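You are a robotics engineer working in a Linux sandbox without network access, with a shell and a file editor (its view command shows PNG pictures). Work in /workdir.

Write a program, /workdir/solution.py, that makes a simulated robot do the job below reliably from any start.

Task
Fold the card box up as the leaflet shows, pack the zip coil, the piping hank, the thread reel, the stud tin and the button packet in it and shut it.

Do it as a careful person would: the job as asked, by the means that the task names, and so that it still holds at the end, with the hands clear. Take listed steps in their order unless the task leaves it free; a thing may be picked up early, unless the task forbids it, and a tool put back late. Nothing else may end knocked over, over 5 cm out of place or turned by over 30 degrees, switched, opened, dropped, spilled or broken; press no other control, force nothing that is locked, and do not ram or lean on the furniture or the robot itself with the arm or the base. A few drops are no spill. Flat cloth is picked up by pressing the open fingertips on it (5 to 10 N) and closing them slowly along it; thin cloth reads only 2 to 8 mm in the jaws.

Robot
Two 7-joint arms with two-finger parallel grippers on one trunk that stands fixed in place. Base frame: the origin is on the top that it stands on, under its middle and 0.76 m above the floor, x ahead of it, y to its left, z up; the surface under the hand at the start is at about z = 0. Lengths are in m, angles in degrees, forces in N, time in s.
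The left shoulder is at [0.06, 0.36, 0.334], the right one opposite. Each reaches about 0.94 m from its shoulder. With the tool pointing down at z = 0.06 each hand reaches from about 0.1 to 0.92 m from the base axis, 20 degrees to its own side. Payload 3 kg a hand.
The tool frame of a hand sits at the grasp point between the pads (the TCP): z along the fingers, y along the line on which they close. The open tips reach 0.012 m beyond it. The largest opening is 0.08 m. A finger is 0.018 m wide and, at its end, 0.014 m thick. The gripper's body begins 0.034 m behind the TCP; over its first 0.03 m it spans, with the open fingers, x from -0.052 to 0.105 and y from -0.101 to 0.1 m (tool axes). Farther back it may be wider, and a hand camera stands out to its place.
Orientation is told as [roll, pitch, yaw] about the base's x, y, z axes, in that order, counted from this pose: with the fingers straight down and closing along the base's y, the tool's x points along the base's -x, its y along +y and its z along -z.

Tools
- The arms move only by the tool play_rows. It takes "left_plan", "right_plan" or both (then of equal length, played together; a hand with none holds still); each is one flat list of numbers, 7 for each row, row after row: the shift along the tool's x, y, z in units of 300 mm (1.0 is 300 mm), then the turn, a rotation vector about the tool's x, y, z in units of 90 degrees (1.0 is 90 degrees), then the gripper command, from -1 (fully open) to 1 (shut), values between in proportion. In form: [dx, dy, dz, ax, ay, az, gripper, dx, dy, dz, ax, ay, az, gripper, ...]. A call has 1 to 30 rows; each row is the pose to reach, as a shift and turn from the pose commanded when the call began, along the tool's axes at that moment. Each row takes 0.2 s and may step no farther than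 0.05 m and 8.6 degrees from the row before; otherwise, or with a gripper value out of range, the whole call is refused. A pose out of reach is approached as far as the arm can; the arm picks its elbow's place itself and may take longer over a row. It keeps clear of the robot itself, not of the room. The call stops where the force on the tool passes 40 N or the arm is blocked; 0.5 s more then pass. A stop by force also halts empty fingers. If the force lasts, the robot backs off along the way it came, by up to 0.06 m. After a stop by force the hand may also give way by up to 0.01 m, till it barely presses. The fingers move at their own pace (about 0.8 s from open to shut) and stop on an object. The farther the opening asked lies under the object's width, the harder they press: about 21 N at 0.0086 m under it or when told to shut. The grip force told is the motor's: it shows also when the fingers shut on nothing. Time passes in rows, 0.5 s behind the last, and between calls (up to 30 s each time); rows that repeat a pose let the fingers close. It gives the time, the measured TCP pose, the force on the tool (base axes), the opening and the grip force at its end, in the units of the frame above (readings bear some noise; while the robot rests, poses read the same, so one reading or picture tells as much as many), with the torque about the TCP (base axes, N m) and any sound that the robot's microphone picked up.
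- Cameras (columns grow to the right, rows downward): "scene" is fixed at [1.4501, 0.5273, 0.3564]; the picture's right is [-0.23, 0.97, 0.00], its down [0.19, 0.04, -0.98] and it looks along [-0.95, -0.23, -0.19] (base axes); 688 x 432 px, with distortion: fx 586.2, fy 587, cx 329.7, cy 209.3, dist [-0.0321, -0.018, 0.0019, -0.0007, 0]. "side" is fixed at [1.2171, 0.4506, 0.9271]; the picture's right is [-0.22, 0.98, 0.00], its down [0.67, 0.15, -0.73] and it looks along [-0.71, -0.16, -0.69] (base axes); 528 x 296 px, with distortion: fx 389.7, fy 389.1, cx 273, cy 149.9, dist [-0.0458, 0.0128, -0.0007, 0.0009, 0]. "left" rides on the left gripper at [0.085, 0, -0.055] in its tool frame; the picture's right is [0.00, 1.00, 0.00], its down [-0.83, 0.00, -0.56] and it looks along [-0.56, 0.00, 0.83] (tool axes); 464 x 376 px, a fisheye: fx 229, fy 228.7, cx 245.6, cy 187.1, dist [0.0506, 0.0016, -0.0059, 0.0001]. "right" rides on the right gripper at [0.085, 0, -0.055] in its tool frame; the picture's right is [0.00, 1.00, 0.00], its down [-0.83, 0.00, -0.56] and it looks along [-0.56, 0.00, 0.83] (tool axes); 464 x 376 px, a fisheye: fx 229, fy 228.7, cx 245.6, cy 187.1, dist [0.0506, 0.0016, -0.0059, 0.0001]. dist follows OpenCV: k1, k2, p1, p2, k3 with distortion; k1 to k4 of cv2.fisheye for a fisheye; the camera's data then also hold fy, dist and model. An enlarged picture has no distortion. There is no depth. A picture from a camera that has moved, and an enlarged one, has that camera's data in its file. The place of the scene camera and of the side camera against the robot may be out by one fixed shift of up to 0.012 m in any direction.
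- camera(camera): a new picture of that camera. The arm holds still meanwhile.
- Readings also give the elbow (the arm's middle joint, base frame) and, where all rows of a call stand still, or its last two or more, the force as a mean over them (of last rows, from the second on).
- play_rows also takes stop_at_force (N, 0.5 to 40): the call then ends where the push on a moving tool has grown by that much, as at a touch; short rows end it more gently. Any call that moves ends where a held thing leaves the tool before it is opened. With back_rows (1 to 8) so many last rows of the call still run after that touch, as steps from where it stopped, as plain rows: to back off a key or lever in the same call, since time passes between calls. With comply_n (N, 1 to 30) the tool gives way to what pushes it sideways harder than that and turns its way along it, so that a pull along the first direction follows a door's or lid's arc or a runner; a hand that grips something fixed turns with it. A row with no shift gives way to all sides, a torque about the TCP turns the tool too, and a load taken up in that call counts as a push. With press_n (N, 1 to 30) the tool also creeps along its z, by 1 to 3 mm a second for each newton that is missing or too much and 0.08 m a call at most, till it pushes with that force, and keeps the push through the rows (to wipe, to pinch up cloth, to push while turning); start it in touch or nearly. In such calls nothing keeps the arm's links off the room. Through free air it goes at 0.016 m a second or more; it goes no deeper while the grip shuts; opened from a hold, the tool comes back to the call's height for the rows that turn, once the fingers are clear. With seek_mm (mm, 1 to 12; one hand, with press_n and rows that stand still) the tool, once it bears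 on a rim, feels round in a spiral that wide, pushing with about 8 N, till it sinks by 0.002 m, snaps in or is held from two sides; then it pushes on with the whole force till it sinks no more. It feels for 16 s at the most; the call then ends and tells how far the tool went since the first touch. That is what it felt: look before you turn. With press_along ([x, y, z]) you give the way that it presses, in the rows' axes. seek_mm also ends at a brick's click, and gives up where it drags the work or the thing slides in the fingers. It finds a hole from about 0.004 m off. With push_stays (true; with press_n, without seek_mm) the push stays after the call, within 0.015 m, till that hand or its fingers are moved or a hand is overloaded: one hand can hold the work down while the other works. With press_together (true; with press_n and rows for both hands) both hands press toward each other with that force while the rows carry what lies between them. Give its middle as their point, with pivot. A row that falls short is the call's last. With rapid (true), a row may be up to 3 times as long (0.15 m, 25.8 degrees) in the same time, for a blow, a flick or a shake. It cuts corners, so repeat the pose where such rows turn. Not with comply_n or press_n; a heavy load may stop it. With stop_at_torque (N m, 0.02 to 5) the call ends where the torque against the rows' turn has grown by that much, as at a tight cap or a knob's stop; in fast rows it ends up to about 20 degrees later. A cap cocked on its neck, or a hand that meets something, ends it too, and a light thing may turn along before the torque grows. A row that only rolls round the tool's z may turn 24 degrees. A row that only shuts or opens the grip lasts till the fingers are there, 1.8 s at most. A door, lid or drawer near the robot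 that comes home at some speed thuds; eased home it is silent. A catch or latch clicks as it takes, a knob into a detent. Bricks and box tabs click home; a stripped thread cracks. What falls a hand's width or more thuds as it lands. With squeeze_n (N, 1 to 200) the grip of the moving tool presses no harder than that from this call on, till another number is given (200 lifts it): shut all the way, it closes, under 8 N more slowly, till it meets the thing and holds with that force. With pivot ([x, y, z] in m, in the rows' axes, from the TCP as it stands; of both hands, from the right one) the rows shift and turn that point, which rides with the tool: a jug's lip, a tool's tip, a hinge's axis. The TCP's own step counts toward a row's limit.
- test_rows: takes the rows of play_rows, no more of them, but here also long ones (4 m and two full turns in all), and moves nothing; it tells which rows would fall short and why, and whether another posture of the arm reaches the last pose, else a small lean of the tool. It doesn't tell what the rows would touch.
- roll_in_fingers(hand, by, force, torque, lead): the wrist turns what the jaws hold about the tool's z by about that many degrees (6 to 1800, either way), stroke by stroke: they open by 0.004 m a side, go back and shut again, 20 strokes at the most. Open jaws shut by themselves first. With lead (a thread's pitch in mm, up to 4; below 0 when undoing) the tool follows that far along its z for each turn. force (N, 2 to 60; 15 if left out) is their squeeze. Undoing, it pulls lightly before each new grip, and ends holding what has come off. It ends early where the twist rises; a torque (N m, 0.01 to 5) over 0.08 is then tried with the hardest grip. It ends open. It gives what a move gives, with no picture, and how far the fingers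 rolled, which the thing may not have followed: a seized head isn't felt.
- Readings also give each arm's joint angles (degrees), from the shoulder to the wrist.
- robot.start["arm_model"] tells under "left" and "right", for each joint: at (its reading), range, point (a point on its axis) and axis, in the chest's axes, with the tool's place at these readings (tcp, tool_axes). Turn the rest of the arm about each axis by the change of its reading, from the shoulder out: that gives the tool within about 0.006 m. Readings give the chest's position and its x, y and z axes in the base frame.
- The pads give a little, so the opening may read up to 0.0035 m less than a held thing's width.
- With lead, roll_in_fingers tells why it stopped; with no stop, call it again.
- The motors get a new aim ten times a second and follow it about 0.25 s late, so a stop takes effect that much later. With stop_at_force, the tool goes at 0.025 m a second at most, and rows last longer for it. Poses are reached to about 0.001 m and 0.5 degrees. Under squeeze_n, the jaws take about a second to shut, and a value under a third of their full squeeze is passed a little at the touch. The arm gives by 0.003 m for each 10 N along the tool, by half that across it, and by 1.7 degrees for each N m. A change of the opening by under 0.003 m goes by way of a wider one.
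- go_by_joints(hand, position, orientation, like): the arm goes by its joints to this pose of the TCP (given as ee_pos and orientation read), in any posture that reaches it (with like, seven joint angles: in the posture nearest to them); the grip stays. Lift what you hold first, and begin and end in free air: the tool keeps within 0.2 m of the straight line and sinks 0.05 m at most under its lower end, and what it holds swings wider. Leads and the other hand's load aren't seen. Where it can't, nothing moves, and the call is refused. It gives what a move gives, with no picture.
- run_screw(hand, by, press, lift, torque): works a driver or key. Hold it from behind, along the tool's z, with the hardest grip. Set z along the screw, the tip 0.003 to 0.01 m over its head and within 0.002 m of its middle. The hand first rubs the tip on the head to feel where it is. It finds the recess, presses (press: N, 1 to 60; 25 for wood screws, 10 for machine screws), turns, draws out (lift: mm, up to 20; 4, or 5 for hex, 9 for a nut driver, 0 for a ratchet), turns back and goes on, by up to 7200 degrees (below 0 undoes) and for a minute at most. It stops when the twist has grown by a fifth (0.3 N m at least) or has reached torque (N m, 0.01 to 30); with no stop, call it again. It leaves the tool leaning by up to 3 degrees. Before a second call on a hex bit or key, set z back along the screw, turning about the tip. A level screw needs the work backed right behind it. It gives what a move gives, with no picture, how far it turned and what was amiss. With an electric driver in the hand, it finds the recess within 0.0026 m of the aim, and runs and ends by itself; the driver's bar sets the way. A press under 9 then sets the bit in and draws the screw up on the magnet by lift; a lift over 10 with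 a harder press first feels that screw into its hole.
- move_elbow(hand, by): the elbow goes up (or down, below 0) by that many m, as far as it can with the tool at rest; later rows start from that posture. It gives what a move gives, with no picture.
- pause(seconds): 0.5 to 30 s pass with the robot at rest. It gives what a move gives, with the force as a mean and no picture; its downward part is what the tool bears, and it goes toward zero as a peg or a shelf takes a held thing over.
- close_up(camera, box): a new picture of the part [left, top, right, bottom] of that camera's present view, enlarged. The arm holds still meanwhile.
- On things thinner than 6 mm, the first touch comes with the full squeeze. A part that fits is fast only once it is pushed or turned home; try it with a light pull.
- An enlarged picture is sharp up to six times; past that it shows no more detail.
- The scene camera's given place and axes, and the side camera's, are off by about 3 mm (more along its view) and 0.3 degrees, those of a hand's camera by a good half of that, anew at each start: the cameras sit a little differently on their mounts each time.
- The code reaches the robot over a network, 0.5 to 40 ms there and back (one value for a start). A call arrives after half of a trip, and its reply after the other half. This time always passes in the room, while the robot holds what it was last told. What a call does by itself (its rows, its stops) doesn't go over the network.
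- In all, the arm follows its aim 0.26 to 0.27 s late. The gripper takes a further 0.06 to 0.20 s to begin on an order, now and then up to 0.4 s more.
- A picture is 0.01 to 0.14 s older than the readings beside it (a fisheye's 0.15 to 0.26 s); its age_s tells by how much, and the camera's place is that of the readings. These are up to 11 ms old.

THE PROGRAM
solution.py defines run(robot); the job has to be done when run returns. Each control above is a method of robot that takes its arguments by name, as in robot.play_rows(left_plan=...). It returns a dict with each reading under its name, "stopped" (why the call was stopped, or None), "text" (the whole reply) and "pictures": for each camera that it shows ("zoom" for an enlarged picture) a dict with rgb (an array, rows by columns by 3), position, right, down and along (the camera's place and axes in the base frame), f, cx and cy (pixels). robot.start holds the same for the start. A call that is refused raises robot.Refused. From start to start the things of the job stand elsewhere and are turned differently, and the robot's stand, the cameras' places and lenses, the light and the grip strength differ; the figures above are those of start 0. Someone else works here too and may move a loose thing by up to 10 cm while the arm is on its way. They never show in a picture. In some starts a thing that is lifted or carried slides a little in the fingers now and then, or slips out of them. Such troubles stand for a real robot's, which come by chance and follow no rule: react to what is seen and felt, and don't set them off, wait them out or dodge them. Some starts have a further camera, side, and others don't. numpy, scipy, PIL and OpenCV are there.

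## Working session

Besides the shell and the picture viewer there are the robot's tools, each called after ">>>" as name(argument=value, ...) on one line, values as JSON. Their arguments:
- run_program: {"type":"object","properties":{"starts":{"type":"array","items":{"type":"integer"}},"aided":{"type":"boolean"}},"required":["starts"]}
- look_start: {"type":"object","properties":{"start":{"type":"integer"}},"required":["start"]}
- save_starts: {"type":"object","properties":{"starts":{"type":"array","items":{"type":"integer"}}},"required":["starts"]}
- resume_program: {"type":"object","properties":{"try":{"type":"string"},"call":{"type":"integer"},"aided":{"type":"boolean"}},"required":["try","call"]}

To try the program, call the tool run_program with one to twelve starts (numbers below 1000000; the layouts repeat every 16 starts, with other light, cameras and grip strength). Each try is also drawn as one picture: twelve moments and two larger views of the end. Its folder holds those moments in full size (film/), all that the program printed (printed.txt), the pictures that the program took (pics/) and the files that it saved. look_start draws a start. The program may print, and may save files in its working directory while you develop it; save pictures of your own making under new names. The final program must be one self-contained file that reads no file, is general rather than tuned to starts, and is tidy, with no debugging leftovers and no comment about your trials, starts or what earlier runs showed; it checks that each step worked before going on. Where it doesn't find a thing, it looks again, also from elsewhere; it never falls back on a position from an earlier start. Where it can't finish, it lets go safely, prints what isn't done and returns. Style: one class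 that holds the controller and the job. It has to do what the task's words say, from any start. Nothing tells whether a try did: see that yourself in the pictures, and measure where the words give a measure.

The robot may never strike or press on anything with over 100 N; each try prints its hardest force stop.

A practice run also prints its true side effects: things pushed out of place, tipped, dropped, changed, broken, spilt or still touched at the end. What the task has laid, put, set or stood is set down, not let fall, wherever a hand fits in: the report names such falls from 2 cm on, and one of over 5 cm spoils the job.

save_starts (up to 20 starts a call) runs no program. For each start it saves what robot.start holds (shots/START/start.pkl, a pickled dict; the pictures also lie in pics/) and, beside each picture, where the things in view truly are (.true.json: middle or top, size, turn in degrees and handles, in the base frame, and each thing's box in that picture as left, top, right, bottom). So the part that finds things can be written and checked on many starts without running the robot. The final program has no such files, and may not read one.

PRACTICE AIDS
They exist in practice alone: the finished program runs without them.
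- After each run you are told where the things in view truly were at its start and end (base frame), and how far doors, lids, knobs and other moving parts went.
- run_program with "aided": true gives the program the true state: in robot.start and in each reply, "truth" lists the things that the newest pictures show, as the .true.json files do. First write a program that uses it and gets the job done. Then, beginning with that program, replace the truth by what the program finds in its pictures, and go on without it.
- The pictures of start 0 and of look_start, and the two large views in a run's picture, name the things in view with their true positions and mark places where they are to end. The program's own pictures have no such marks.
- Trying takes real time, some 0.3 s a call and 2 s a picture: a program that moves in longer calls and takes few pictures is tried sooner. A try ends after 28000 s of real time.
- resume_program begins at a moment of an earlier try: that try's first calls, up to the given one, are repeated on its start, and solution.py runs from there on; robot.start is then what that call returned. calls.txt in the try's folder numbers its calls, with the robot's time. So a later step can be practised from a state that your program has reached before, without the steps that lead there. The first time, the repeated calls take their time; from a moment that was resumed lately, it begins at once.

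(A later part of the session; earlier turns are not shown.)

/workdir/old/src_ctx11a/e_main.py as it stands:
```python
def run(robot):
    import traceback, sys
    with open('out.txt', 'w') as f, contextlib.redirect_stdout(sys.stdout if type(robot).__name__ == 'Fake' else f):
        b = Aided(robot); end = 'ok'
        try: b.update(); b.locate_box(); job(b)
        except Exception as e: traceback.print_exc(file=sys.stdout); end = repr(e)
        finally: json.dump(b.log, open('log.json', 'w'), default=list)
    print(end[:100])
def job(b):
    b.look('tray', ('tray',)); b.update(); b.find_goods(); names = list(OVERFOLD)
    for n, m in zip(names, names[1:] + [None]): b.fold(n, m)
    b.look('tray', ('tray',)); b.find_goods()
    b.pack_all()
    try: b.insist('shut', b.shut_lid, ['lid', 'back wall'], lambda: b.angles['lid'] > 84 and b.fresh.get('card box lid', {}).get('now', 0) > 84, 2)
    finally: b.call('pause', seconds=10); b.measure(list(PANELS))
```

```bash
cd /workdir && wc -l src/*.py aid.py e_main.py && cat src/1_arm.py
```

```text
  227 src/1_arm.py
  424 src/2_card.py
  510 src/4_motion.py
  300 src/6_job.py
    2 src/9_run.py
   85 aid.py
   19 e_main.py
 1567 total
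"""Folds a card mailer box as its leaflet shows, packs five sewing notions in it and shuts it.

The box has its own frame: origin under the middle of its floor, X from the lid towards the front wall, Y towards the
right side, Z up. Its place on the table is (x, y, yaw). Every fold is described in that frame as a list of options
for the hand that works and for the hand that holds the card down. The controller looks for a place at which both arms
can carry out one pair of options, slides the box there, folds, and checks the result in its pictures.
"""
import contextlib
import functools
import itertools
import re

import cv2
import numpy as np
from scipy import ndimage, sparse
from scipy.sparse.csgraph import dijkstra
from scipy.spatial.transform import Rotation

X, Y, Z = np.eye(3)
HANDS = ("left", "right")
OTHER = {"left": "right", "right": "left"}
DOWN = np.diag([-1.0, 1.0, -1.0])


# ---------------------------------------------------------------------------------------------------------- geometry

def turn(axis, degrees):
    x, y, z = axis
    k = np.array([[0, -z, y], [z, 0, -x], [-y, x, 0]]) / (x * x + y * y + z * z) ** 0.5
    a = np.radians(degrees)
    return np.eye(3) + np.sin(a) * k + (1 - np.cos(a)) * k @ k


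def cross(a, b):
    return a[..., [1, 2, 0]] * b[..., [2, 0, 1]] - a[..., [2, 0, 1]] * b[..., [1, 2, 0]]


def dot(a, b):
    return np.einsum("...i,...i", a, b)


def norm(a):
    return np.sqrt(dot(a, a))


def unit(a):
    return a / norm(a)[..., None]


def block_distance(points, block):
    """Signed distance of points from a block (rotation, shift, low corner, high corner)."""
    rotation, shift, low, high = block
    x, y, z = np.abs(rotation.T @ (points - shift).reshape(-1, 3).T - (low + high)[:, None] / 2) - (high - low)[:, None] / 2
    outside = np.sqrt(np.maximum(x, 0) ** 2 + np.maximum(y, 0) ** 2 + np.maximum(z, 0) ** 2)
    return (outside + np.minimum(np.maximum(np.maximum(x, y), z), 0)).reshape(points.shape[:-1])


def sphere_gap(a, a_radii, b, b_radii):
    """Least distance between two sets of spheres, less what the robot itself keeps between its parts."""
    square = (a * a).sum(-1)[..., :, None] + (b * b).sum(-1)[..., None, :] - 2 * a @ np.swapaxes(b, -1, -2)
    return (np.sqrt(np.maximum(square, 0)) - a_radii[:, None] - b_radii).min((-1, -2)) - 0.022


def place_frame(place):
    return turn(Z, place[2]), np.array([place[0], place[1], 0.0])


def place_span(a, b):
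    """How far apart two places are, a turn counted by the way that the walls make."""
    d = np.abs(np.asarray(a) - b)
    return np.hypot(d[..., 0], d[..., 1]) + 0.002 * d[..., 2]


def place_line(a, b, step):
    return a + (b - a) * np.linspace(0, 1, int(place_span(a, b) / step) + 2)[:, None]


# -------------------------------------------------------------------------------------------------------------- arms

LINK_A = (0, 0, 0, 0.0825, -0.0825, 0, 0.088)
LINK_D = (0.333, 0, 0.316, 0, 0.384, 0, 0)
LINK_TWIST = np.radians([0, -90, 90, 90, -90, 90, 90])
TOOL = np.array([[-1, 0, 0, 0], [0, -1, 0, 0], [0, 0, 1, 0.207], [0, 0, 0, 1]])
FOOT = {"left": np.array([0.06, 0.36, 0.001]), "right": np.array([0.06, -0.36, 0.001])}
SIGNS = {"left": np.array([-1, 1, -1, -1, -1, -1, -1]), "right": np.array([1, 1, 1, -1, 1, -1, 1])}
OFFSETS = np.array([0, 0, 0, 0, 0, 180, 0])
LIMITS = {hand: np.radians([[-164, -99, -164, -174, -164, 1, low], [164, 99, 164, -6, 164, 213, low + 328]])
          for hand, low in (("left", -119), ("right", -209))}
PARKED = {"left": np.radians([(35, -25, 0, -135, 0, 110, 30), (75, -20, 0, -125, 0, 105, 60), (0, -15, 0, -105, 0, 90, 0)]),
          "right": np.radians([(30, -25, 0, -115, 0, 90, 0), (45, -20, 0, -95, 0, 75, 0), (0, -30, 0, -115, 0, 85, 0)])}

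# Spheres that cover the right arm (link, x, y, z, radius); link 7 is the hand. The left arm is its mirror image.
SPHERES = np.array(
    [(0, 0, -.08, 0, .055), (0, 0, -.03, 0, .06), (0, 0, 0, -.12, .06), (0, 0, 0, -.17, .06),
     (1, 0, 0, .03, .055), (1, 0, 0, .08, .055), (1, 0, -.06, .03, .055), (1, 0, -.12, 0, .055), (1, 0, -.17, 0, .055),
     (2, 0, 0, -.06, .05), (2, 0, 0, -.1, .06), (2, .08, .06, 0, .052), (2, .08, .02, 0, .052),
     (3, 0, 0, .02, .052), (3, 0, 0, .06, .052), (3, -.08, .095, 0, .055), (3, -.08, .06, 0, .052),
     (4, 0, .03, 0, .05), (4, 0, .082, 0, .05), (4, 0, 0, -.22, .052), (4, 0, .052, -.18, .04), (4, 0, .08, -.14, .032),
     (4, 0, .087, -.1, .032), (4, 0, .093, -.055, .034),
     (5, 0, 0, .009, .05), (5, .088, .035, 0, .045), (5, .088, 0, 0, .045), (5, .088, -.03, 0, .045),
     (7, 0, 0, -.127, .045), (7, .085, 0, -.06, .024), (7, .055, 0, -.085, .022), (7, -.034, 0, -.055, .021)]
    + [(7, 0, y, z, .028) for y in (-.078, -.04, 0, .04, .078) for z in (-.055, -.08)])
LINK = SPHERES[:, 0].astype(int)
RADII = SPHERES[:, 4].astype(np.float32)
SHOULDER, ARM, WRIST, PALM = LINK <= 1, LINK >= 2, LINK >= 4, LINK == 7
MIRROR = np.where(((LINK % 2 == 0) | PALM)[:, None], [1, -1, 1], [1, 1, -1])
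SPHERE_MAP = {hand: np.einsum("nk,nj->kjn", np.eye(8)[LINK], np.c_[SPHERES[:, 1:4] * mirror, np.ones(len(LINK))])
              .reshape(32, -1).astype(np.float32) for hand, mirror in (("left", MIRROR), ("right", 1))}


def joint_frames(hand, joints):
    """The frames of the seven links and of the tool, for any stack of postures."""
    joints = np.asarray(joints)
    links = np.zeros(joints.shape + (4, 4))
    c, s, ca, sa = np.cos(joints), np.sin(joints), np.cos(LINK_TWIST), np.sin(LINK_TWIST)
    links[..., 0, 0], links[..., 0, 1], links[..., 0, 3], links[..., 3, 3] = c, -s, LINK_A, 1
    links[..., 1, 0], links[..., 1, 1], links[..., 1, 2], links[..., 1, 3] = s * ca, c * ca, -sa, -sa * LINK_D
    links[..., 2, 0], links[..., 2, 1], links[..., 2, 2], links[..., 2, 3] = s * sa, c * sa, ca, ca * LINK_D
    links[..., 0, :3, 3] += FOOT[hand]
    frames = list(itertools.accumulate(np.moveaxis(links, -3, 0), np.matmul))
    return np.stack(frames + [frames[-1] @ TOOL], -3)


def arm_spheres(hand, joints):
    rows = np.swapaxes(joint_frames(hand, joints)[..., :3, :], -2, -3).astype(np.float32)
    return np.swapaxes((rows.reshape(-1, 32) @ SPHERE_MAP[hand]).reshape(*rows.shape[:-2], -1), -1, -2)


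def tip_spheres(points, rotations, width):
    """Spheres of 0.014 m radius round the fingers."""
    local = np.array([(0, side * (width / 2 + out), z) for side in (1, -1) for out, z in ((0.006, 0.0), (0.013, -0.02))])
    return points[..., None, :] + local @ np.swapaxes(rotations, -1, -2)


def solve_arm(hand, points, rotations, step):
    """Postures that reach the poses, for angles of the last joint `step` degrees apart, with the index of their pose."""
    low, high = LIMITS[hand]
    grid, inwards = np.arange(low[6], high[6], np.radians(step)), FOOT[hand] + 0.333 * Z - points + 0.207 * rotations[..., 2]
    in_plane = np.arctan2(-dot(rotations[..., 1], inwards), dot(rotations[..., 0], inwards))
    index, q7 = np.repeat(np.arange(len(points)), len(grid)), (grid + (in_plane[:, None] - low[6]) % np.radians(step)).ravel()
    x7, y7, z7 = -rotations[index, :, 0], -rotations[index, :, 1], rotations[index, :, 2]
    c7, s7 = np.cos(q7)[:, None], np.sin(q7)[:, None]
    x6, y6, z6 = c7 * x7 - s7 * y7, -z7, s7 * x7 + c7 * y7
    to_shoulder = FOOT[hand] + 0.333 * Z - (points[index] - 0.207 * z7 - 0.088 * x6)
    reach, upper, lower = norm(to_shoulder), np.hypot(0.316, 0.0825), np.hypot(0.384, 0.0825)
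    found = []
    with np.errstate(invalid="ignore"):
        q4 = (np.arccos((upper ** 2 + lower ** 2 - reach ** 2) / (2 * upper * lower))
              + np.arctan2(0.316, 0.0825) + np.arctan2(0.384, 0.0825) - 2 * np.pi)
        lean = np.arctan2(0.0825, 0.384) + np.arccos((reach ** 2 + lower ** 2 - upper ** 2) / (2 * reach * lower))
        along, across = dot(to_shoulder, x6), dot(to_shoulder, y6)
        spread = np.arccos(-reach * np.cos(lean) / np.hypot(along, across))
        c4, s4 = np.cos(q4)[:, None], np.sin(q4)[:, None]
        for wrist in (1, -1):
            q6 = (np.arctan2(along, across) + wrist * spread + 0.5) % (2 * np.pi) - 0.5
            c6, s6 = np.cos(q6)[:, None], np.sin(q6)[:, None]
            z5, x5 = s6 * x6 + c6 * y6, c6 * x6 - s6 * y6
            x4 = unit(to_shoulder - dot(to_shoulder, z5)[:, None] * z5)
            q5 = np.arctan2(-dot(x5, cross(x4, z5)), dot(x5, x4))
            x3, z3 = c4 * x4 - s4 * z5, s4 * x4 + c4 * z5
            for shoulder in (1, -1):
                q1 = np.arctan2(shoulder * z3[:, 1], shoulder * z3[:, 0])
                z2 = np.stack([-np.sin(q1), np.cos(q1), 0 * q1], 1)
                q3 = np.arctan2(dot(x3, z2), dot(x3, cross(z2, z3)))
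                found.append(np.stack([q1, shoulder * np.arccos(z3[:, 2]), q3, q4, q5, q6, q7], 1))
    joints = np.vstack(found)
    good = ((joints > low) & (joints < high)).all(1) & (np.abs(joints[:, [0, 2, 4]]) < [2.0, 1.35, 2.2]).all(1)
    return joints[good], np.tile(index, 4)[good]


def follow(hand, joints, points, rotations):
    """Where rows take the postures on their way to the poses, and by how much they miss."""
    for _ in range(4):
        frames = joint_frames(hand, joints)
        axes, tool = frames[:, :7, :3, 2], frames[:, 7]
        jacobian = np.concatenate([cross(axes, tool[:, None, :3, 3] - frames[:, :7, :3, 3]), axes], 2)
        error = np.c_[points - tool[:, :3, 3], cross(np.swapaxes(tool[:, :3, :3], 1, 2), np.swapaxes(rotations, 1, 2)).sum(1) / 2]
        square = np.swapaxes(jacobian, 1, 2) @ jacobian + 1e-4 * np.eye(6)
        joints = joints + (jacobian @ np.linalg.solve(square, error[..., None]))[..., 0]
    return joints, np.abs(error).max(1)


# -------------------------------------------------------------------------------------------------------------- hand

TIP = 0.0123
PAD = 0.0145
BODY = np.array(
    [(side * x, y, z) for y in np.linspace(-0.1, 0.1, 21) for side in (1, -1)
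     for x, z in ((.006, -.0345), (.019, -.0345), (.023, -.046), (.026, -.06), (.027, -.08), (.028, -.105))]
    + [(0, y, z) for y in (-0.101, 0.101) for z in (-.046, -.06, -.08, -.1)]
    + [(x, y, z) for y in (-0.016, 0, 0.016) for x, z in ((-.052, -.045), (-.04, -.045), (-.052, -.06), (-.052, -.081), (.075, -.063),
                                                          (.096, -.049), (.11, -.069), (.06, -.077), (.04, -.087))])


def finger_points(width, step=0.0115):
    """Points on the two fingers at an opening, in the tool's frame."""
    points = []
    for z in np.arange(TIP, -0.0346, -step):
        outer = PAD + np.clip((-0.0055 - z) * 0.55, 0, 0.0105)
        inner, half = (0.0, 0.009) if z > -0.0056 else (outer - 0.011, 0.01)
        points += [(x, y, z) for x in (-half, half) for y in np.linspace(inner, outer, 4)] + [(0, outer, z)]
    points = np.array(points) + Y * width / 2
    return np.vstack([points, points * [1, -1, 1]])


SHUT_FINGERS = finger_points(0, 0.0015)


def lowest_point(points):
    """The middle of the lowest of the points."""
    bottom = points[:, 2].min()
    return np.r_[points[points[:, 2] < bottom + 0.001, :2].mean(0), bottom]


def pointing_down(closing):
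    return np.stack([cross(closing, -Z), closing, -Z], 1)


def leanings(yaws, pitches, rolls=(0,)):
    return [(turn(Z, yaw) @ DOWN @ turn(X, roll) @ turn(Y, pitch), abs(pitch) + abs(roll))
            for yaw in yaws for pitch in pitches for roll in rolls]


def above(point, height=0.115):
    return np.r_[point[:2], max(height, point[2] + 0.03)]
```

```bash
cd /workdir && cat src/2_card.py
```

```text
# -------------------------------------------------------------------------------------------------------------- card

def rectangle(x0, x1, y0, y1):
    return [(x0, y0), (x1, y0), (x1, y1), (x0, y1)]


def blank():
    """The panels of the flat blank, in mm: parent, a point of the crease, the way out from it, outline."""
    panels = {"floor": (None, (0, 0), (1, 0), rectangle(-86.5, 86.5, -101.5, 101.5)),
              "front wall": ("floor", (86.5, 0), (1, 0), rectangle(86.5, 139.5, -103, 103)),
              "wall top": ("front wall", (139.5, 0), (1, 0), rectangle(139.5, 146.5, -99, 99)),
              "inner wall": ("wall top", (146.5, 0), (1, 0), rectangle(146.5, 197.5, -98, 98)),
              "back wall": ("floor", (-86.5, 0), (-1, 0), rectangle(-139.5, -86.5, -103, 103)),
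              "lid": ("back wall", (-139.5, 0), (-1, 0), rectangle(-304, -139.5, -96, 96)),
              "tuck": ("lid", (-302.5, 0), (-1, 0), [(-302.5, -93), (-302.5, 93), (-353, 82), (-353, -82)])}
    for side, s in (("left", -1), ("right", 1)):
        panels[f"{side} side"] = ("floor", (0, 101.5 * s), (0, s), rectangle(-83.5, 83.5, 101.5 * s, 154.5 * s))
        panels[f"{side} wing"] = ("lid", (-238, 96 * s), (0, s),
                                  [(-146, 96 * s), (-299, 96 * s), (-281, 143.5 * s), (-195, 143.5 * s)])
        for end, e in (("front", 1), ("back", -1)):
            outline = [(83.5, 104.5), (143, 104.5), (143, 143), (124, 153), (83.5, 153)]
            panels[f"{side} {end} ear"] = (f"{side} side", (83.5 * e, 128.7 * s), (e, 0), [(x * e, y * s) for x, y in outline])
    return {name: (parent, np.r_[point, 1.5] / 1000, np.r_[way, 0.0], np.array(outline) / 1000)
            for name, (parent, point, way, outline) in panels.items()}


PANELS = blank()
SIDES = ("left side", "right side")
CARD = 0.003
WALL = 0.053
BOUNDS = {name: (np.r_[outline.min(0), 0], np.r_[outline.max(0), CARD]) for name, (*_, outline) in PANELS.items()}
# The front wall is raised by the edge of a panel farther out: the second crease and that panel.
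CHAINS = {"front wall": ("wall top", "inner wall")}
SLOT_X, SLOT_SPAN = 0.0808, 0.074
EARS = ("left front ear", "right front ear", "left back ear", "right back ear")
# The folds in their order: how far the hand takes each, how the card then comes to rest, and the least that will do.
# The tuck is left springy, since it is its pressure on the inner wall that keeps the lid shut.
FOLDS = ([(name, 176, {name: 88}, 72) for name in SIDES] + [(name, 150, {name: 76}, 60) for name in EARS[:2]]
         + [(name, 125, {name: 90}, 83) for name in EARS[2:]]
         + [("front wall", 115, {"front wall": 44, "wall top": 13, "inner wall": 0}, 30),
            ("inner wall", 180, dict.fromkeys(("front wall", "wall top", "inner wall", *SIDES, *EARS[:2]), 90), 80),
            ("tuck", 118, {"tuck": 60}, 50), ("left wing", 182, {"left wing": 90}, 85), ("right wing", 182, {"right wing": 90}, 85),
            ("back wall", 74, {"back wall": 24}, 18)])
OVERFOLD, SPRUNG, LEAST = ({fold[0]: fold[i] for fold in FOLDS} for i in (1, 2, 3))


def panel_frames(angles):
    """Rotation and shift of every panel in the box's frame."""
    frames = {}
    for name, (parent, point, way, _) in PANELS.items():
        if parent is None:
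            frames[name] = np.eye(3), np.zeros(3)
        else:
            fold, (rotation, shift) = turn((way[1], -way[0], 0), angles.get(name, 0)), frames[parent]
            frames[name] = rotation @ fold, shift + rotation @ (point - fold @ point)
    return frames


def raised_blocks(angles):
    return {name: (rotation, shift, *BOUNDS[name]) for name, (rotation, shift) in panel_frames(angles).items()
            if rotation[2, 2] < 0.995}


def crease(name, angles):
    """A point of a panel's crease, the crease's axis, and the way out and the normal that the panel has unfolded."""
    parent, point, way, _ = PANELS[name]
    rotation, shift = panel_frames(angles)[parent]
    return shift + rotation @ point, rotation @ cross(way, Z), rotation @ way, rotation @ Z


def reach_of(name):
    """How far the edge by which a panel is raised lies from its crease."""
    _, point, way, _ = PANELS[name]
    return ((PANELS[CHAINS.get(name, (name,))[-1]][3] - point[:2]) @ way[:2]).max()


def card_rim(angles):
    """Points along the edges of all panels."""
    points = []
    for name, (rotation, shift) in panel_frames(angles).items():
        outline = np.c_[PANELS[name][3], np.full(len(PANELS[name][3]), CARD / 2)]
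        for a, b in zip(outline, np.roll(outline, -1, 0)):
            points.append(shift + np.linspace(a, b, int(norm(b - a) / 0.035) + 1, endpoint=False) @ rotation.T)
    return np.vstack(points)


def hand_room(points, rotation, width, blocks, touched=()):
    """Clearance of the hand from the table and from raised panels; the fingers may meet those in `touched`."""
    cloud = np.vstack([BODY, finger_points(width)]) @ rotation.T
    body = np.arange(len(cloud)) < len(BODY)
    room = points[..., 2] + cloud[body, 2].min() - 0.004
    for name, (frame, shift, low, high) in blocks.items():
        top = shift[2] + np.maximum(frame[2] * low, frame[2] * high).sum()
        near = (cloud[:, 2] + points[..., 2].min() < top + 0.012) & (body | (name not in touched))
        if near.any():
            room = np.minimum(room, block_distance(points[..., None, :] + cloud[near], (frame, shift, low, high)).min(-1))
    return room


def first_touch(cloud, way, name, angles):
    """How far the points go along a way till they meet a panel (NaN if they pass it)."""
    (rotation, shift), (low, high) = panel_frames(angles)[name], BOUNDS[name]
    local, way = (cloud - shift) @ rotation, way @ rotation
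    way = np.where(np.abs(way) < 1e-9, 1e-9, way)
    a, b = (low - local) / way, (high - local) / way
    enter, leave = np.minimum(a, b).max(1), np.maximum(a, b).min(1)
    return enter[enter <= leave].min() if (enter <= leave).any() else np.nan


# ------------------------------------------------------------------------------------------------ how folds are made

def option(poses, merit, **details):
    """One way for a hand to do a step: it comes down on the first of the poses, passes through the others and rises."""
    first, last = ([(above(point), rotation)] for point, rotation in (poses[0], poses[-1]))
    return dict(poses=first + poses + last * (len(poses) > 1), merit=merit, **details)


def bundle(options, width=0.0):
    return dict(options=options, width=width, merit=np.array([o["merit"] for o in options]),
                points=np.array([[p for p, _ in o["poses"]] for o in options]),
                rotations=np.array([[r for _, r in o["poses"]] for o in options]))


def hold_options(spots, states, yaws=range(0, 360, 45)):
    """Shut fingers pressing the card on the table at one of the spots (x, y, merit), clear of the card in all states.

    A side that stands loose may be leaned outwards a little.
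    """
    blocks = [raised_blocks({**state, **{side: 70 for side in SIDES if 70 < state[side] == states[0][side] and states[0]["front wall"] < 80}})
              for state in states]
    options = []
    for rotation, lean in leanings(yaws, (-35, -20, 0, 20, 35), (0, -14, 14) if "tuck" in blocks[0] else (0,)):
        points = np.array([(x, y, CARD) for x, y, _ in spots]) - lowest_point(SHUT_FINGERS @ rotation.T)
        rooms = np.min([hand_room(points, rotation, 0, b) for b in blocks], 0)
        merits = np.minimum(hand_room(points, rotation, 0, raised_blocks(states[0])) - 0.002, 0) + np.minimum(rooms, 0.01) - 0.0002 * lean
        options += [option([(point, rotation)], spot[2] + merit) for point, room, merit, spot in zip(points, rooms, merits, spots) if room > 0.004]
    return bundle(options)


def clamp_options(states, spots):
    """Jaws that pinch a side wall at one of the spots (x, y, merit) and lean out of the way of the lid."""
    options, blocks = [], [raised_blocks(state) for state in states]
    for (x, y, merit), flip, lean in itertools.product(spots, (1, -1), (0, 15, 30, 42, 54)):
        pose = np.array([x, y, 0.043]), turn(Y, lean) @ pointing_down(flip * Y)
        room = min(hand_room(*pose, 0.01, b, (SIDES[y > 0],)) for b in blocks)
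        if room > 0.003:
            options.append(option([pose], merit + min(room, 0.01), pinch=True))
    return bundle(options, 0.03)


def flap_state(angles, name, angle):
    if name in CHAINS:
        return {**angles, CHAINS[name][1]: 0, name: min(angle, 90), CHAINS[name][0]: max(angle - 90, 0)}
    return {**angles, name: angle}


def edge_height(name, angle):
    a = np.radians(angle)
    return CARD / 2 + reach_of(name) * np.sin(a) - CARD / 2 * np.cos(a)


def flap_pose(angles, name, style, angle):
    """The pose of the shut hand when it has pushed a flap up by its edge, and then over, to that angle."""
    point, axis, out, _ = crease(name, angles)
    lean = style["lean"] * np.interp(angle, [45, 110], [0, 1])
    rotation, along = turn(axis, -lean) @ style["upright"], style["along"]
    cloud = SHUT_FINGERS @ rotation.T
    sole = cloud[SHUT_FINGERS[:, 2] > TIP - 0.0001]
    lead = lowest_point(sole[sole @ out < (sole @ out).min() + 0.001])
    foot, length, a = (point + axis * along) * [1, 1, 0], reach_of(name), np.radians(angle)
    state, panel = flap_state(angles, name, angle), CHAINS.get(name, (name,))[-1]
    if name in CHAINS and angle > 90:
        radial, normal = Z * np.sin(a) + out * np.cos(a), out * np.sin(a) - Z * np.cos(a)
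        return foot + Z * (WALL + CARD / 2) + radial * (length - WALL - 0.014) + normal * 0.002 - lead, rotation
    deepest = 0.016 if name in CHAINS else 0.009
    bite = np.interp(angle, [33, 55], [min(edge_height(name, angles[name]) - 0.0005, deepest), deepest])
    height = min(edge_height(name, min(angle, 90)) - bite, length - 0.0125)
    lever = length - np.interp(angle, [135, 165], [0.011, 0.011 if name in SIDES else 0.018])
    pressed = CARD / 2 + lever * np.sin(a)
    if angle > 90:
        height = min(height, pressed)
    if angle <= 120:
        start = foot + out * (length + 0.05) + Z * height - lead
        return start - out * first_touch(start + cloud - Z * 0.0005, -out, panel, state), rotation
    start = foot + out * lever * np.cos(a) * min(1, height / pressed) + Z * 0.1 - lead
    return start - Z * first_touch(start + cloud, -Z, panel, state), rotation


def flap_job(angles, name):
    """Raising a flat flap: one pair of bundles for each point of its edge, the holder in line with it."""
    (point, axis, out, _), goal = crease(name, angles), OVERFOLD[name]
    alongs, backs, asides = {"side": ((-0.055, 0, 0.055), (0.1, 0.135, 0.168), (0,)),
                             "wall": ((-0.055, 0, 0.055), (0.125, 0.145, 0.16), (-0.02, 0, 0.02)),
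                             "tuck": ((-0.05, 0, 0.05), (0.125, 0.145), (-0.035, 0, 0.035)),
                             "wing": ((0,), (0.1, 0.13, 0.16), (-0.015, 0, 0.015))}[name.split()[-1]]
    keys = (45, 90, (90 + goal) / 2)[:2 + (name in CHAINS)]
    keys = [angles[name]] + [key for key in keys if key > angles[name] + 5] + [goal]
    states = [flap_state(angles, name, key) for key in keys]
    blocks = [raised_blocks(state) for state in states]
    touched = [other for other in PANELS if name in (other, PANELS[other][0])] + list(CHAINS.get(name, ())) + ["tuck"]
    rotations = [(turn(out, lean) @ pointing_down(flip * axis), -0.0002 * abs(lean))
                 for flip in (1, -1) for lean in (-15, -8, 0, 8, 15)]
    if name not in CHAINS:
        rotations += [(turn(out, lean) @ pointing_down(flip * out), -0.0002 * abs(lean) - 0.008)
                      for flip in (1, -1) for lean in (-40, -30, -15, 0, 15, 30, 40)]
    pairs = []
    for along in alongs:
        options = []
        for (upright, merit), lean in itertools.product(rotations, (0, 15, 32) if name in CHAINS else (0,) if name in SIDES else (0, 15)):
            style = dict(upright=upright, along=along, lean=lean)
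            poses = [flap_pose(angles, name, style, key) for key in keys]
            poses[0] = poses[0][0] + out * 0.006, poses[0][1]
            if np.isfinite([p for p, _ in poses]).all():
                room = min(hand_room(*pose, 0, b, touched) for pose, b in zip(poses, blocks))
                if room > 0.002:
                    options.append(option(poses + poses[-3:-2], merit + min(room, 0.01), style=style))
        held = [(*(point + axis * (along + aside) - out * back)[:2], -0.2 * abs(aside) - 0.05 * back) for back in backs for aside in asides]
        pairs.append((bundle(options), hold_options(held, states)))
    return dict(pairs=pairs, states=states + [flap_state(angles, name, angle) for angle in (20, 70) if angle > angles[name]],
                yaws=(50, 999) if PANELS[name][0] == "lid" else (-999, 999))


def ear_state(angles, name, angle, side_angle=85):
    return {**angles, name: angle, PANELS[name][0]: side_angle}


def ear_pose(angles, name, style, angle, side_angle=85):
    """The pose of the hand that pinches an ear by its top edge and so also holds its side nearly upright."""
    side, point, way, _ = PANELS[name]
    (rotation, shift), up = panel_frames(ear_state(angles, name, angle, side_angle))[name], PANELS[side][2]
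    axes = np.stack([cross(style["flip"] * Z, -up), style["flip"] * Z, -up], 1) @ turn(Y, style["lean"])
    return shift + rotation @ (point + 0.044 * way + 0.017 * up), rotation @ axes


def crimp_pose(name, style, ahead, inward):
    """The pose of jaws that straddle a side wall, so far ahead of a back ear's crease and so far inside the wall."""
    side, point, *_ = PANELS[name]
    return np.array([point[0] + ahead, 0, 0.042]) + PANELS[side][2] * (0.1015 - inward), ear_pose({}, name, style, 0, 90)[1]


def ear_job(angles, name):
    keys = np.linspace(min(angles[name], 80), OVERFOLD[name], 5)
    states = [ear_state(angles, name, key) for key in keys]
    blocks = [raised_blocks(state) for state in states]
    options = []
    for flip, lean in itertools.product((1, -1), (-14, 0, 14)):
        style = dict(flip=flip, lean=lean)
        poses = [ear_pose(angles, name, style, key) for key in keys]
        if name in EARS[2:]:
            poses += [poses[2], crimp_pose(name, style, -0.04, 0.015), crimp_pose(name, style, 0.033, 0)]
        if min(hand_room(*pose, CARD, b, (name, PANELS[name][0])) for pose, b in zip(poses, blocks + blocks[2:])) > 0.002:
            options.append(option(poses + poses[-2 if name in EARS[2:] else -3:][:1], -0.0005 * abs(lean), style=style))
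    hinge = crease(name, angles)[0][:2]
    flat = [x for x, panel in ((-0.22, "lid"), (-0.17, "lid"), (-0.115, "back wall"), (-0.05, "floor"), (0, "floor"), (0.05, "floor"),
                               (0.115, "front wall"), (0.17, "inner wall")) if panel not in blocks[0]]
    spots = [(x, y, 0) for x in flat for y in (-0.07, 0, 0.07) if 0.16 < norm(hinge - (x, y)) < 0.32]
    return dict(pairs=[(bundle(options, 0.05), hold_options(spots, states[::4], range(0, 360, 60)))], states=states[::2])


def jaw_pose(upright, along, x, z, width, tilt=0):
    """The pose of a hand across the front wall whose pad nearer the lid has its lower edge at (x, z); lengths in mm."""
    lean = turn(Y, -tilt)
    return (np.array([x, along, z]) + lean[:, 0] * width / 2) / 1000 + lean[:, 2] * TIP, lean @ upright


def squeeze_pose(upright, along, width, tilt):
    """The pose of jaws whose outer pad backs the front wall. Tilted, they draw the inner wall upwards as they close."""
    c, s = np.cos(np.radians(tilt)), np.sin(np.radians(tilt))
    return jaw_pose(upright, along, 88 - width * c + 17.5 * s, 42 - width * s - 17.5 * c, width, tilt)


def roll_path(angles):
    """The way (x, z, opening) of the jaw that raises the front wall and takes the inner wall over the ears and down.

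    It first presses close to the creases, so that the wall top's gives way before the inner wall's does.
    """
    over = [(76, 57, 64), (74, 55, 64), (54, 56, 64), (52, 45, 56), (52, 42, 39), (54, 30, 37), (58, 21, 33)]
    wall, top, inner = (angles[name] for name in ("front wall", "wall top", "inner wall"))
    if wall > 80 and top + inner > 135:
        return [(50, 66, 56), (50, 45, 50)] + over[-2:]
    walls, bends = np.radians(np.linspace(wall, 90, 6)), np.radians([0, top, top + inner])
    if top + inner < 35:
        x, z = 86.5 + np.cos(walls[:, None] + bends) @ (53, 7, 51) + 14.5, np.sin(walls[:, None] + bends) @ (53, 7, 51) - 17
        rise = [(x[0] + 12, z[0], 64), *zip(x, z, [64] * 6), (94, 78, 64), (87, 74, 64), (81, 68, 64)]
    else:
        a = np.c_[walls, walls + np.radians(min(top + 0.7 * inner, 95))]
        x, z = 86.5 + np.cos(a) @ (53, 20) + 14.5, 1.5 + np.sin(a) @ (53, 20) + 1.5
        rise = [(x[0] + 12, z[0] + 10, 64), *zip(x, z, [64] * 6)][:-1]
    return rise + over


def roll_job(angles):
    path, options = roll_path(angles), []
    for flip, along in itertools.product((1, -1), (-20, 0, 20)):
        upright = pointing_down(flip * X)
        poses = [jaw_pose(upright, along, *path[i]) for i in (0, len(path) // 3, -4)]
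        poses += [squeeze_pose(upright, along, 41, 22), jaw_pose(upright, along, 83.5, 10, 0)]
        options.append(option(poses, -abs(along) * 0.0001, along=along))
    state = flap_state(angles, "front wall", 180)
    spots = [(x, y, 0.05 * x - 0.1 * abs(y)) for x in (-0.23, -0.17, -0.115) for y in (-0.06, 0, 0.06)]
    return dict(pairs=[(bundle(options, 0.064), hold_options(spots, [state]))], states=[state], pressed=0.09)


def lift_pose(angles, wing, style, angle):
    """The pose of the hand that lifts the lid by a wing, which may turn in its jaws."""
    rotation, shift = panel_frames({**angles, "back wall": angle, "lid": 0, wing: 90})[wing]
    lean = np.interp(angle, [0, OVERFOLD["back wall"]], style["leans"])
    return shift + rotation @ (PANELS[wing][1] + 0.042 * PANELS[wing][2] - 0.035 * X), turn(Y, lean) @ pointing_down(style["flip"] * Y)


def lift_job(angles):
    """Raising the back wall with the lid; the holder stands on the side of the wing that is lifted if it can."""
    keys = np.linspace(angles["back wall"], OVERFOLD["back wall"], 4)
    states = [{**angles, "back wall": key} for key in keys]
    pairs = []
    for wing, y in (("left wing", -0.1015), ("right wing", 0.1015)):
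        options = []
        for flip, leans in itertools.product((1, -1), itertools.product((-25, -10, 5), (19, 26))):
            style = dict(flip=flip, leans=leans)
            poses = [lift_pose(angles, wing, style, key) for key in keys]
            if min(hand_room(*pose, CARD, raised_blocks(state), (wing,)) for pose, state in zip(poses, states)) > 0.002:
                options.append(option(poses + poses[1:2], -0.0001 * leans[0], style=style, wing=wing))
        spots = [(x, y, -0.1 * x) for x in (-0.025, -0.005, 0.015)] + [(x, -y, -0.1 * x - 0.006) for x in (-0.025, -0.005)]
        pairs.append((bundle(options, 0.04), clamp_options(states, spots)))
    return {"pairs": pairs, "states": states, "moves with the lid": True}


def fold_job(angles, name):
    special = {"inner wall": roll_job, "back wall": lift_job}
    return special[name](angles) if name in special else (ear_job if name in EARS else flap_job)(angles, name)


def lid_spot(wall, lid, tilt, radius, ahead, up):
    """Where (x, z, tilt) the open hand is when its point so far ahead of the rear pad and up meets the lid at a radius."""
    rotation, shift = panel_frames({"back wall": wall, "lid": lid})["lid"]
    x, _, z = 1000 * shift + rotation @ (-139.5 - radius, 0, 0) - turn(Y, -tilt) @ (ahead, 0, up)
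    return x, max(z, 6), tilt


def hook_spot(lid, x=-89.5, z=44):
    """Where the open hand is whose rear finger backs the back wall while its front finger keeps the lid at an angle."""
    a = np.radians(lid)
    return x, z, 90 - lid + np.degrees(np.arcsin((1.5 + (54.5 - z) * np.sin(a) + (x + 86.5) * np.cos(a)) / 80))


def raising_path():
    """The end of the hand's body raises lid and back wall; then the front finger breaks the lid's crease."""
    path = []
    for wall in np.linspace(18, 90, 19):
        tilt = np.clip(1.1 * (wall - 21), 0, 43)
        radius, up = (165.5, 66) if wall + tilt < 90 else (np.interp(wall + tilt, [90, 133], [146, 128]), 47)
        path.append(lid_spot(wall, 0, tilt, radius, 140, up))
    return [(path[0][0] - 12, *path[0][1:])] + path + [lid_spot(90, lid, 43, 62, 94.5, 0) for lid in range(6, 43, 6)]


RAISING = raising_path()
LOWERING = [hook_spot(lid, *spot) for lid, spot in zip((50, 57, 65), np.linspace(RAISING[-1][:2], hook_spot(65)[:2], 4)[1:])]
# The other hand first keeps the box from sliding, then pushes the tuck's edge over the inner wall with the end of its body.
BRACING = [(126, 14, 0), (112.5, 14, 0)]
TUCKING = [(182, 45, 0)] + [(122.7 + 50.5 * np.sin(a), max(62.6 + 50.5 * np.cos(a), 13.2), 0) for a in np.radians(np.linspace(113, 168, 8))]


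def shut_pose(style, x, z, tilt):
    return jaw_pose(*style, x, z, 80, tilt)


def shut_job(angles):
    pairs = []
    for along in (0, -35, 35):
        styles = [(pointing_down(flip * X), along) for flip in (1, -1)]
        pair = []
        for spots in ([RAISING[i] for i in (0, 6, 11, 19, -1)] + [hook_spot(65), hook_spot(76)], [BRACING[1], TUCKING[0], TUCKING[-1]]):
            poses = [[shut_pose(style, *spot) for spot in spots] for style in styles]
            pair.append(bundle([dict(poses=[(above(p[0][0], 0.175 if spots[0][0] < 0 else 0.115), p[0][1])] + p, style=style,
                                     merit=-0.0001 * abs(along)) for p, style in zip(poses, styles)], 0.08))
        pairs.append(pair)
    states = [angles] + [{**angles, "back wall": wall, "lid": lid} for wall, lid in ((55, 0), (90, 0), (90, 42))]
    return {"pairs": pairs, "states": states, "pressed": -0.06, "moves with the lid": True}


# What is packed, in order: its width between the jaws, its other side (None if it is round), its height, its spot in the box.
GOODS = {"thread reel": (0.038, None, 0.028, (-0.001, 0.012)),
         "piping hank": (0.052, 0.066, 0.024, (-0.037, -0.043)),
         "button packet": (0.055, 0.040, 0.024, (-0.048, 0.041)),
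         "zip coil": (0.050, None, 0.026, (0.041, -0.043)),
         "stud tin": (0.050, None, 0.022, (0.041, 0.043))}
GRIP_HEIGHT = 0.024


def pack_job(angles, name, packed):
    """Setting a thing down in the box. Only the left hand reaches all of the tray; near its own foot it has to lean."""
    width, length, height, spot = GOODS[name]
    options, blocks = [], raised_blocks(angles)
    for other in packed:
        half = np.array([GOODS[other][1] or GOODS[other][0], GOODS[other][0], 0]) / 2
        blocks[other] = np.eye(3), np.r_[GOODS[other][3], CARD], -half, half + Z * GOODS[other][2]
    foot = np.array([(x * (length or 0.8 * width) / 2, y * width / 2, -GRIP_HEIGHT) for x in (1, -1) for y in (1, -1)])
    for flip, pitch, roll in itertools.product((1, -1), (0, -14, 14), (0, -10, 10, -19, 19)):
        tilt = turn(X, roll) @ turn(Y, pitch)
        rotation, point = tilt @ pointing_down(flip * Y), np.r_[spot, CARD] - tilt[2] @ foot[(foot @ tilt[2]).argmin()] * Z
        point[:2] += tilt[:2, 2] * (GRIP_HEIGHT - height / 2)
        rooms = [hand_room(point + Z * rise, rotation, width + 0.009, blocks, packed) for rise in (0, 0.003, 0.045, 0.09)]
        if min(rooms[1:]) > 0.002:
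            options.append(option([(point + Z * 0.003 * (rooms[0] < 0.002), rotation)], -0.0008 * np.hypot(pitch, roll)))
    return dict(pairs=[(bundle(options, 0.06), None)], states=[angles], hands=("left",), yaws=(-115, 115))


def grip_options(angles):
    """Grips by which the box can be slid: across the two slots while it is flat, then on a wall."""
    grips = []
    if max(angles["left side"], angles["right side"]) < 55:
        for rotation, lean in leanings((0, 180), (-42, -33, 33, 42)):
            point = np.array([SLOT_X, 0, CARD]) - lowest_point(finger_points(0.079, 0.003) @ rotation.T)
            grips.append(dict(pose=(point, rotation), merit=0, panel="floor", width=0.079))
    for name in (side for side in SIDES if angles[side] >= 55):
        point, axis, out, _ = crease(name, angles)
        inwards = turn(axis, 0 if angles["inner wall"] > 80 else 2.5)
        for along, flip, lean in itertools.product((-0.04, 0, 0.04), (1, -1), (-30, -15, 0, 15, 30)):
            grips.append(dict(pose=(point + inwards @ Z * 0.042 + axis * along, inwards @ turn(out, lean) @ pointing_down(flip * out)),
                              merit=-0.0002 * abs(lean), panel=name, width=0.044))
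    blocks = raised_blocks(angles)
    return [g for g in grips if hand_room(*g["pose"], g["width"], blocks, (g["panel"],)) > 0.002]
```

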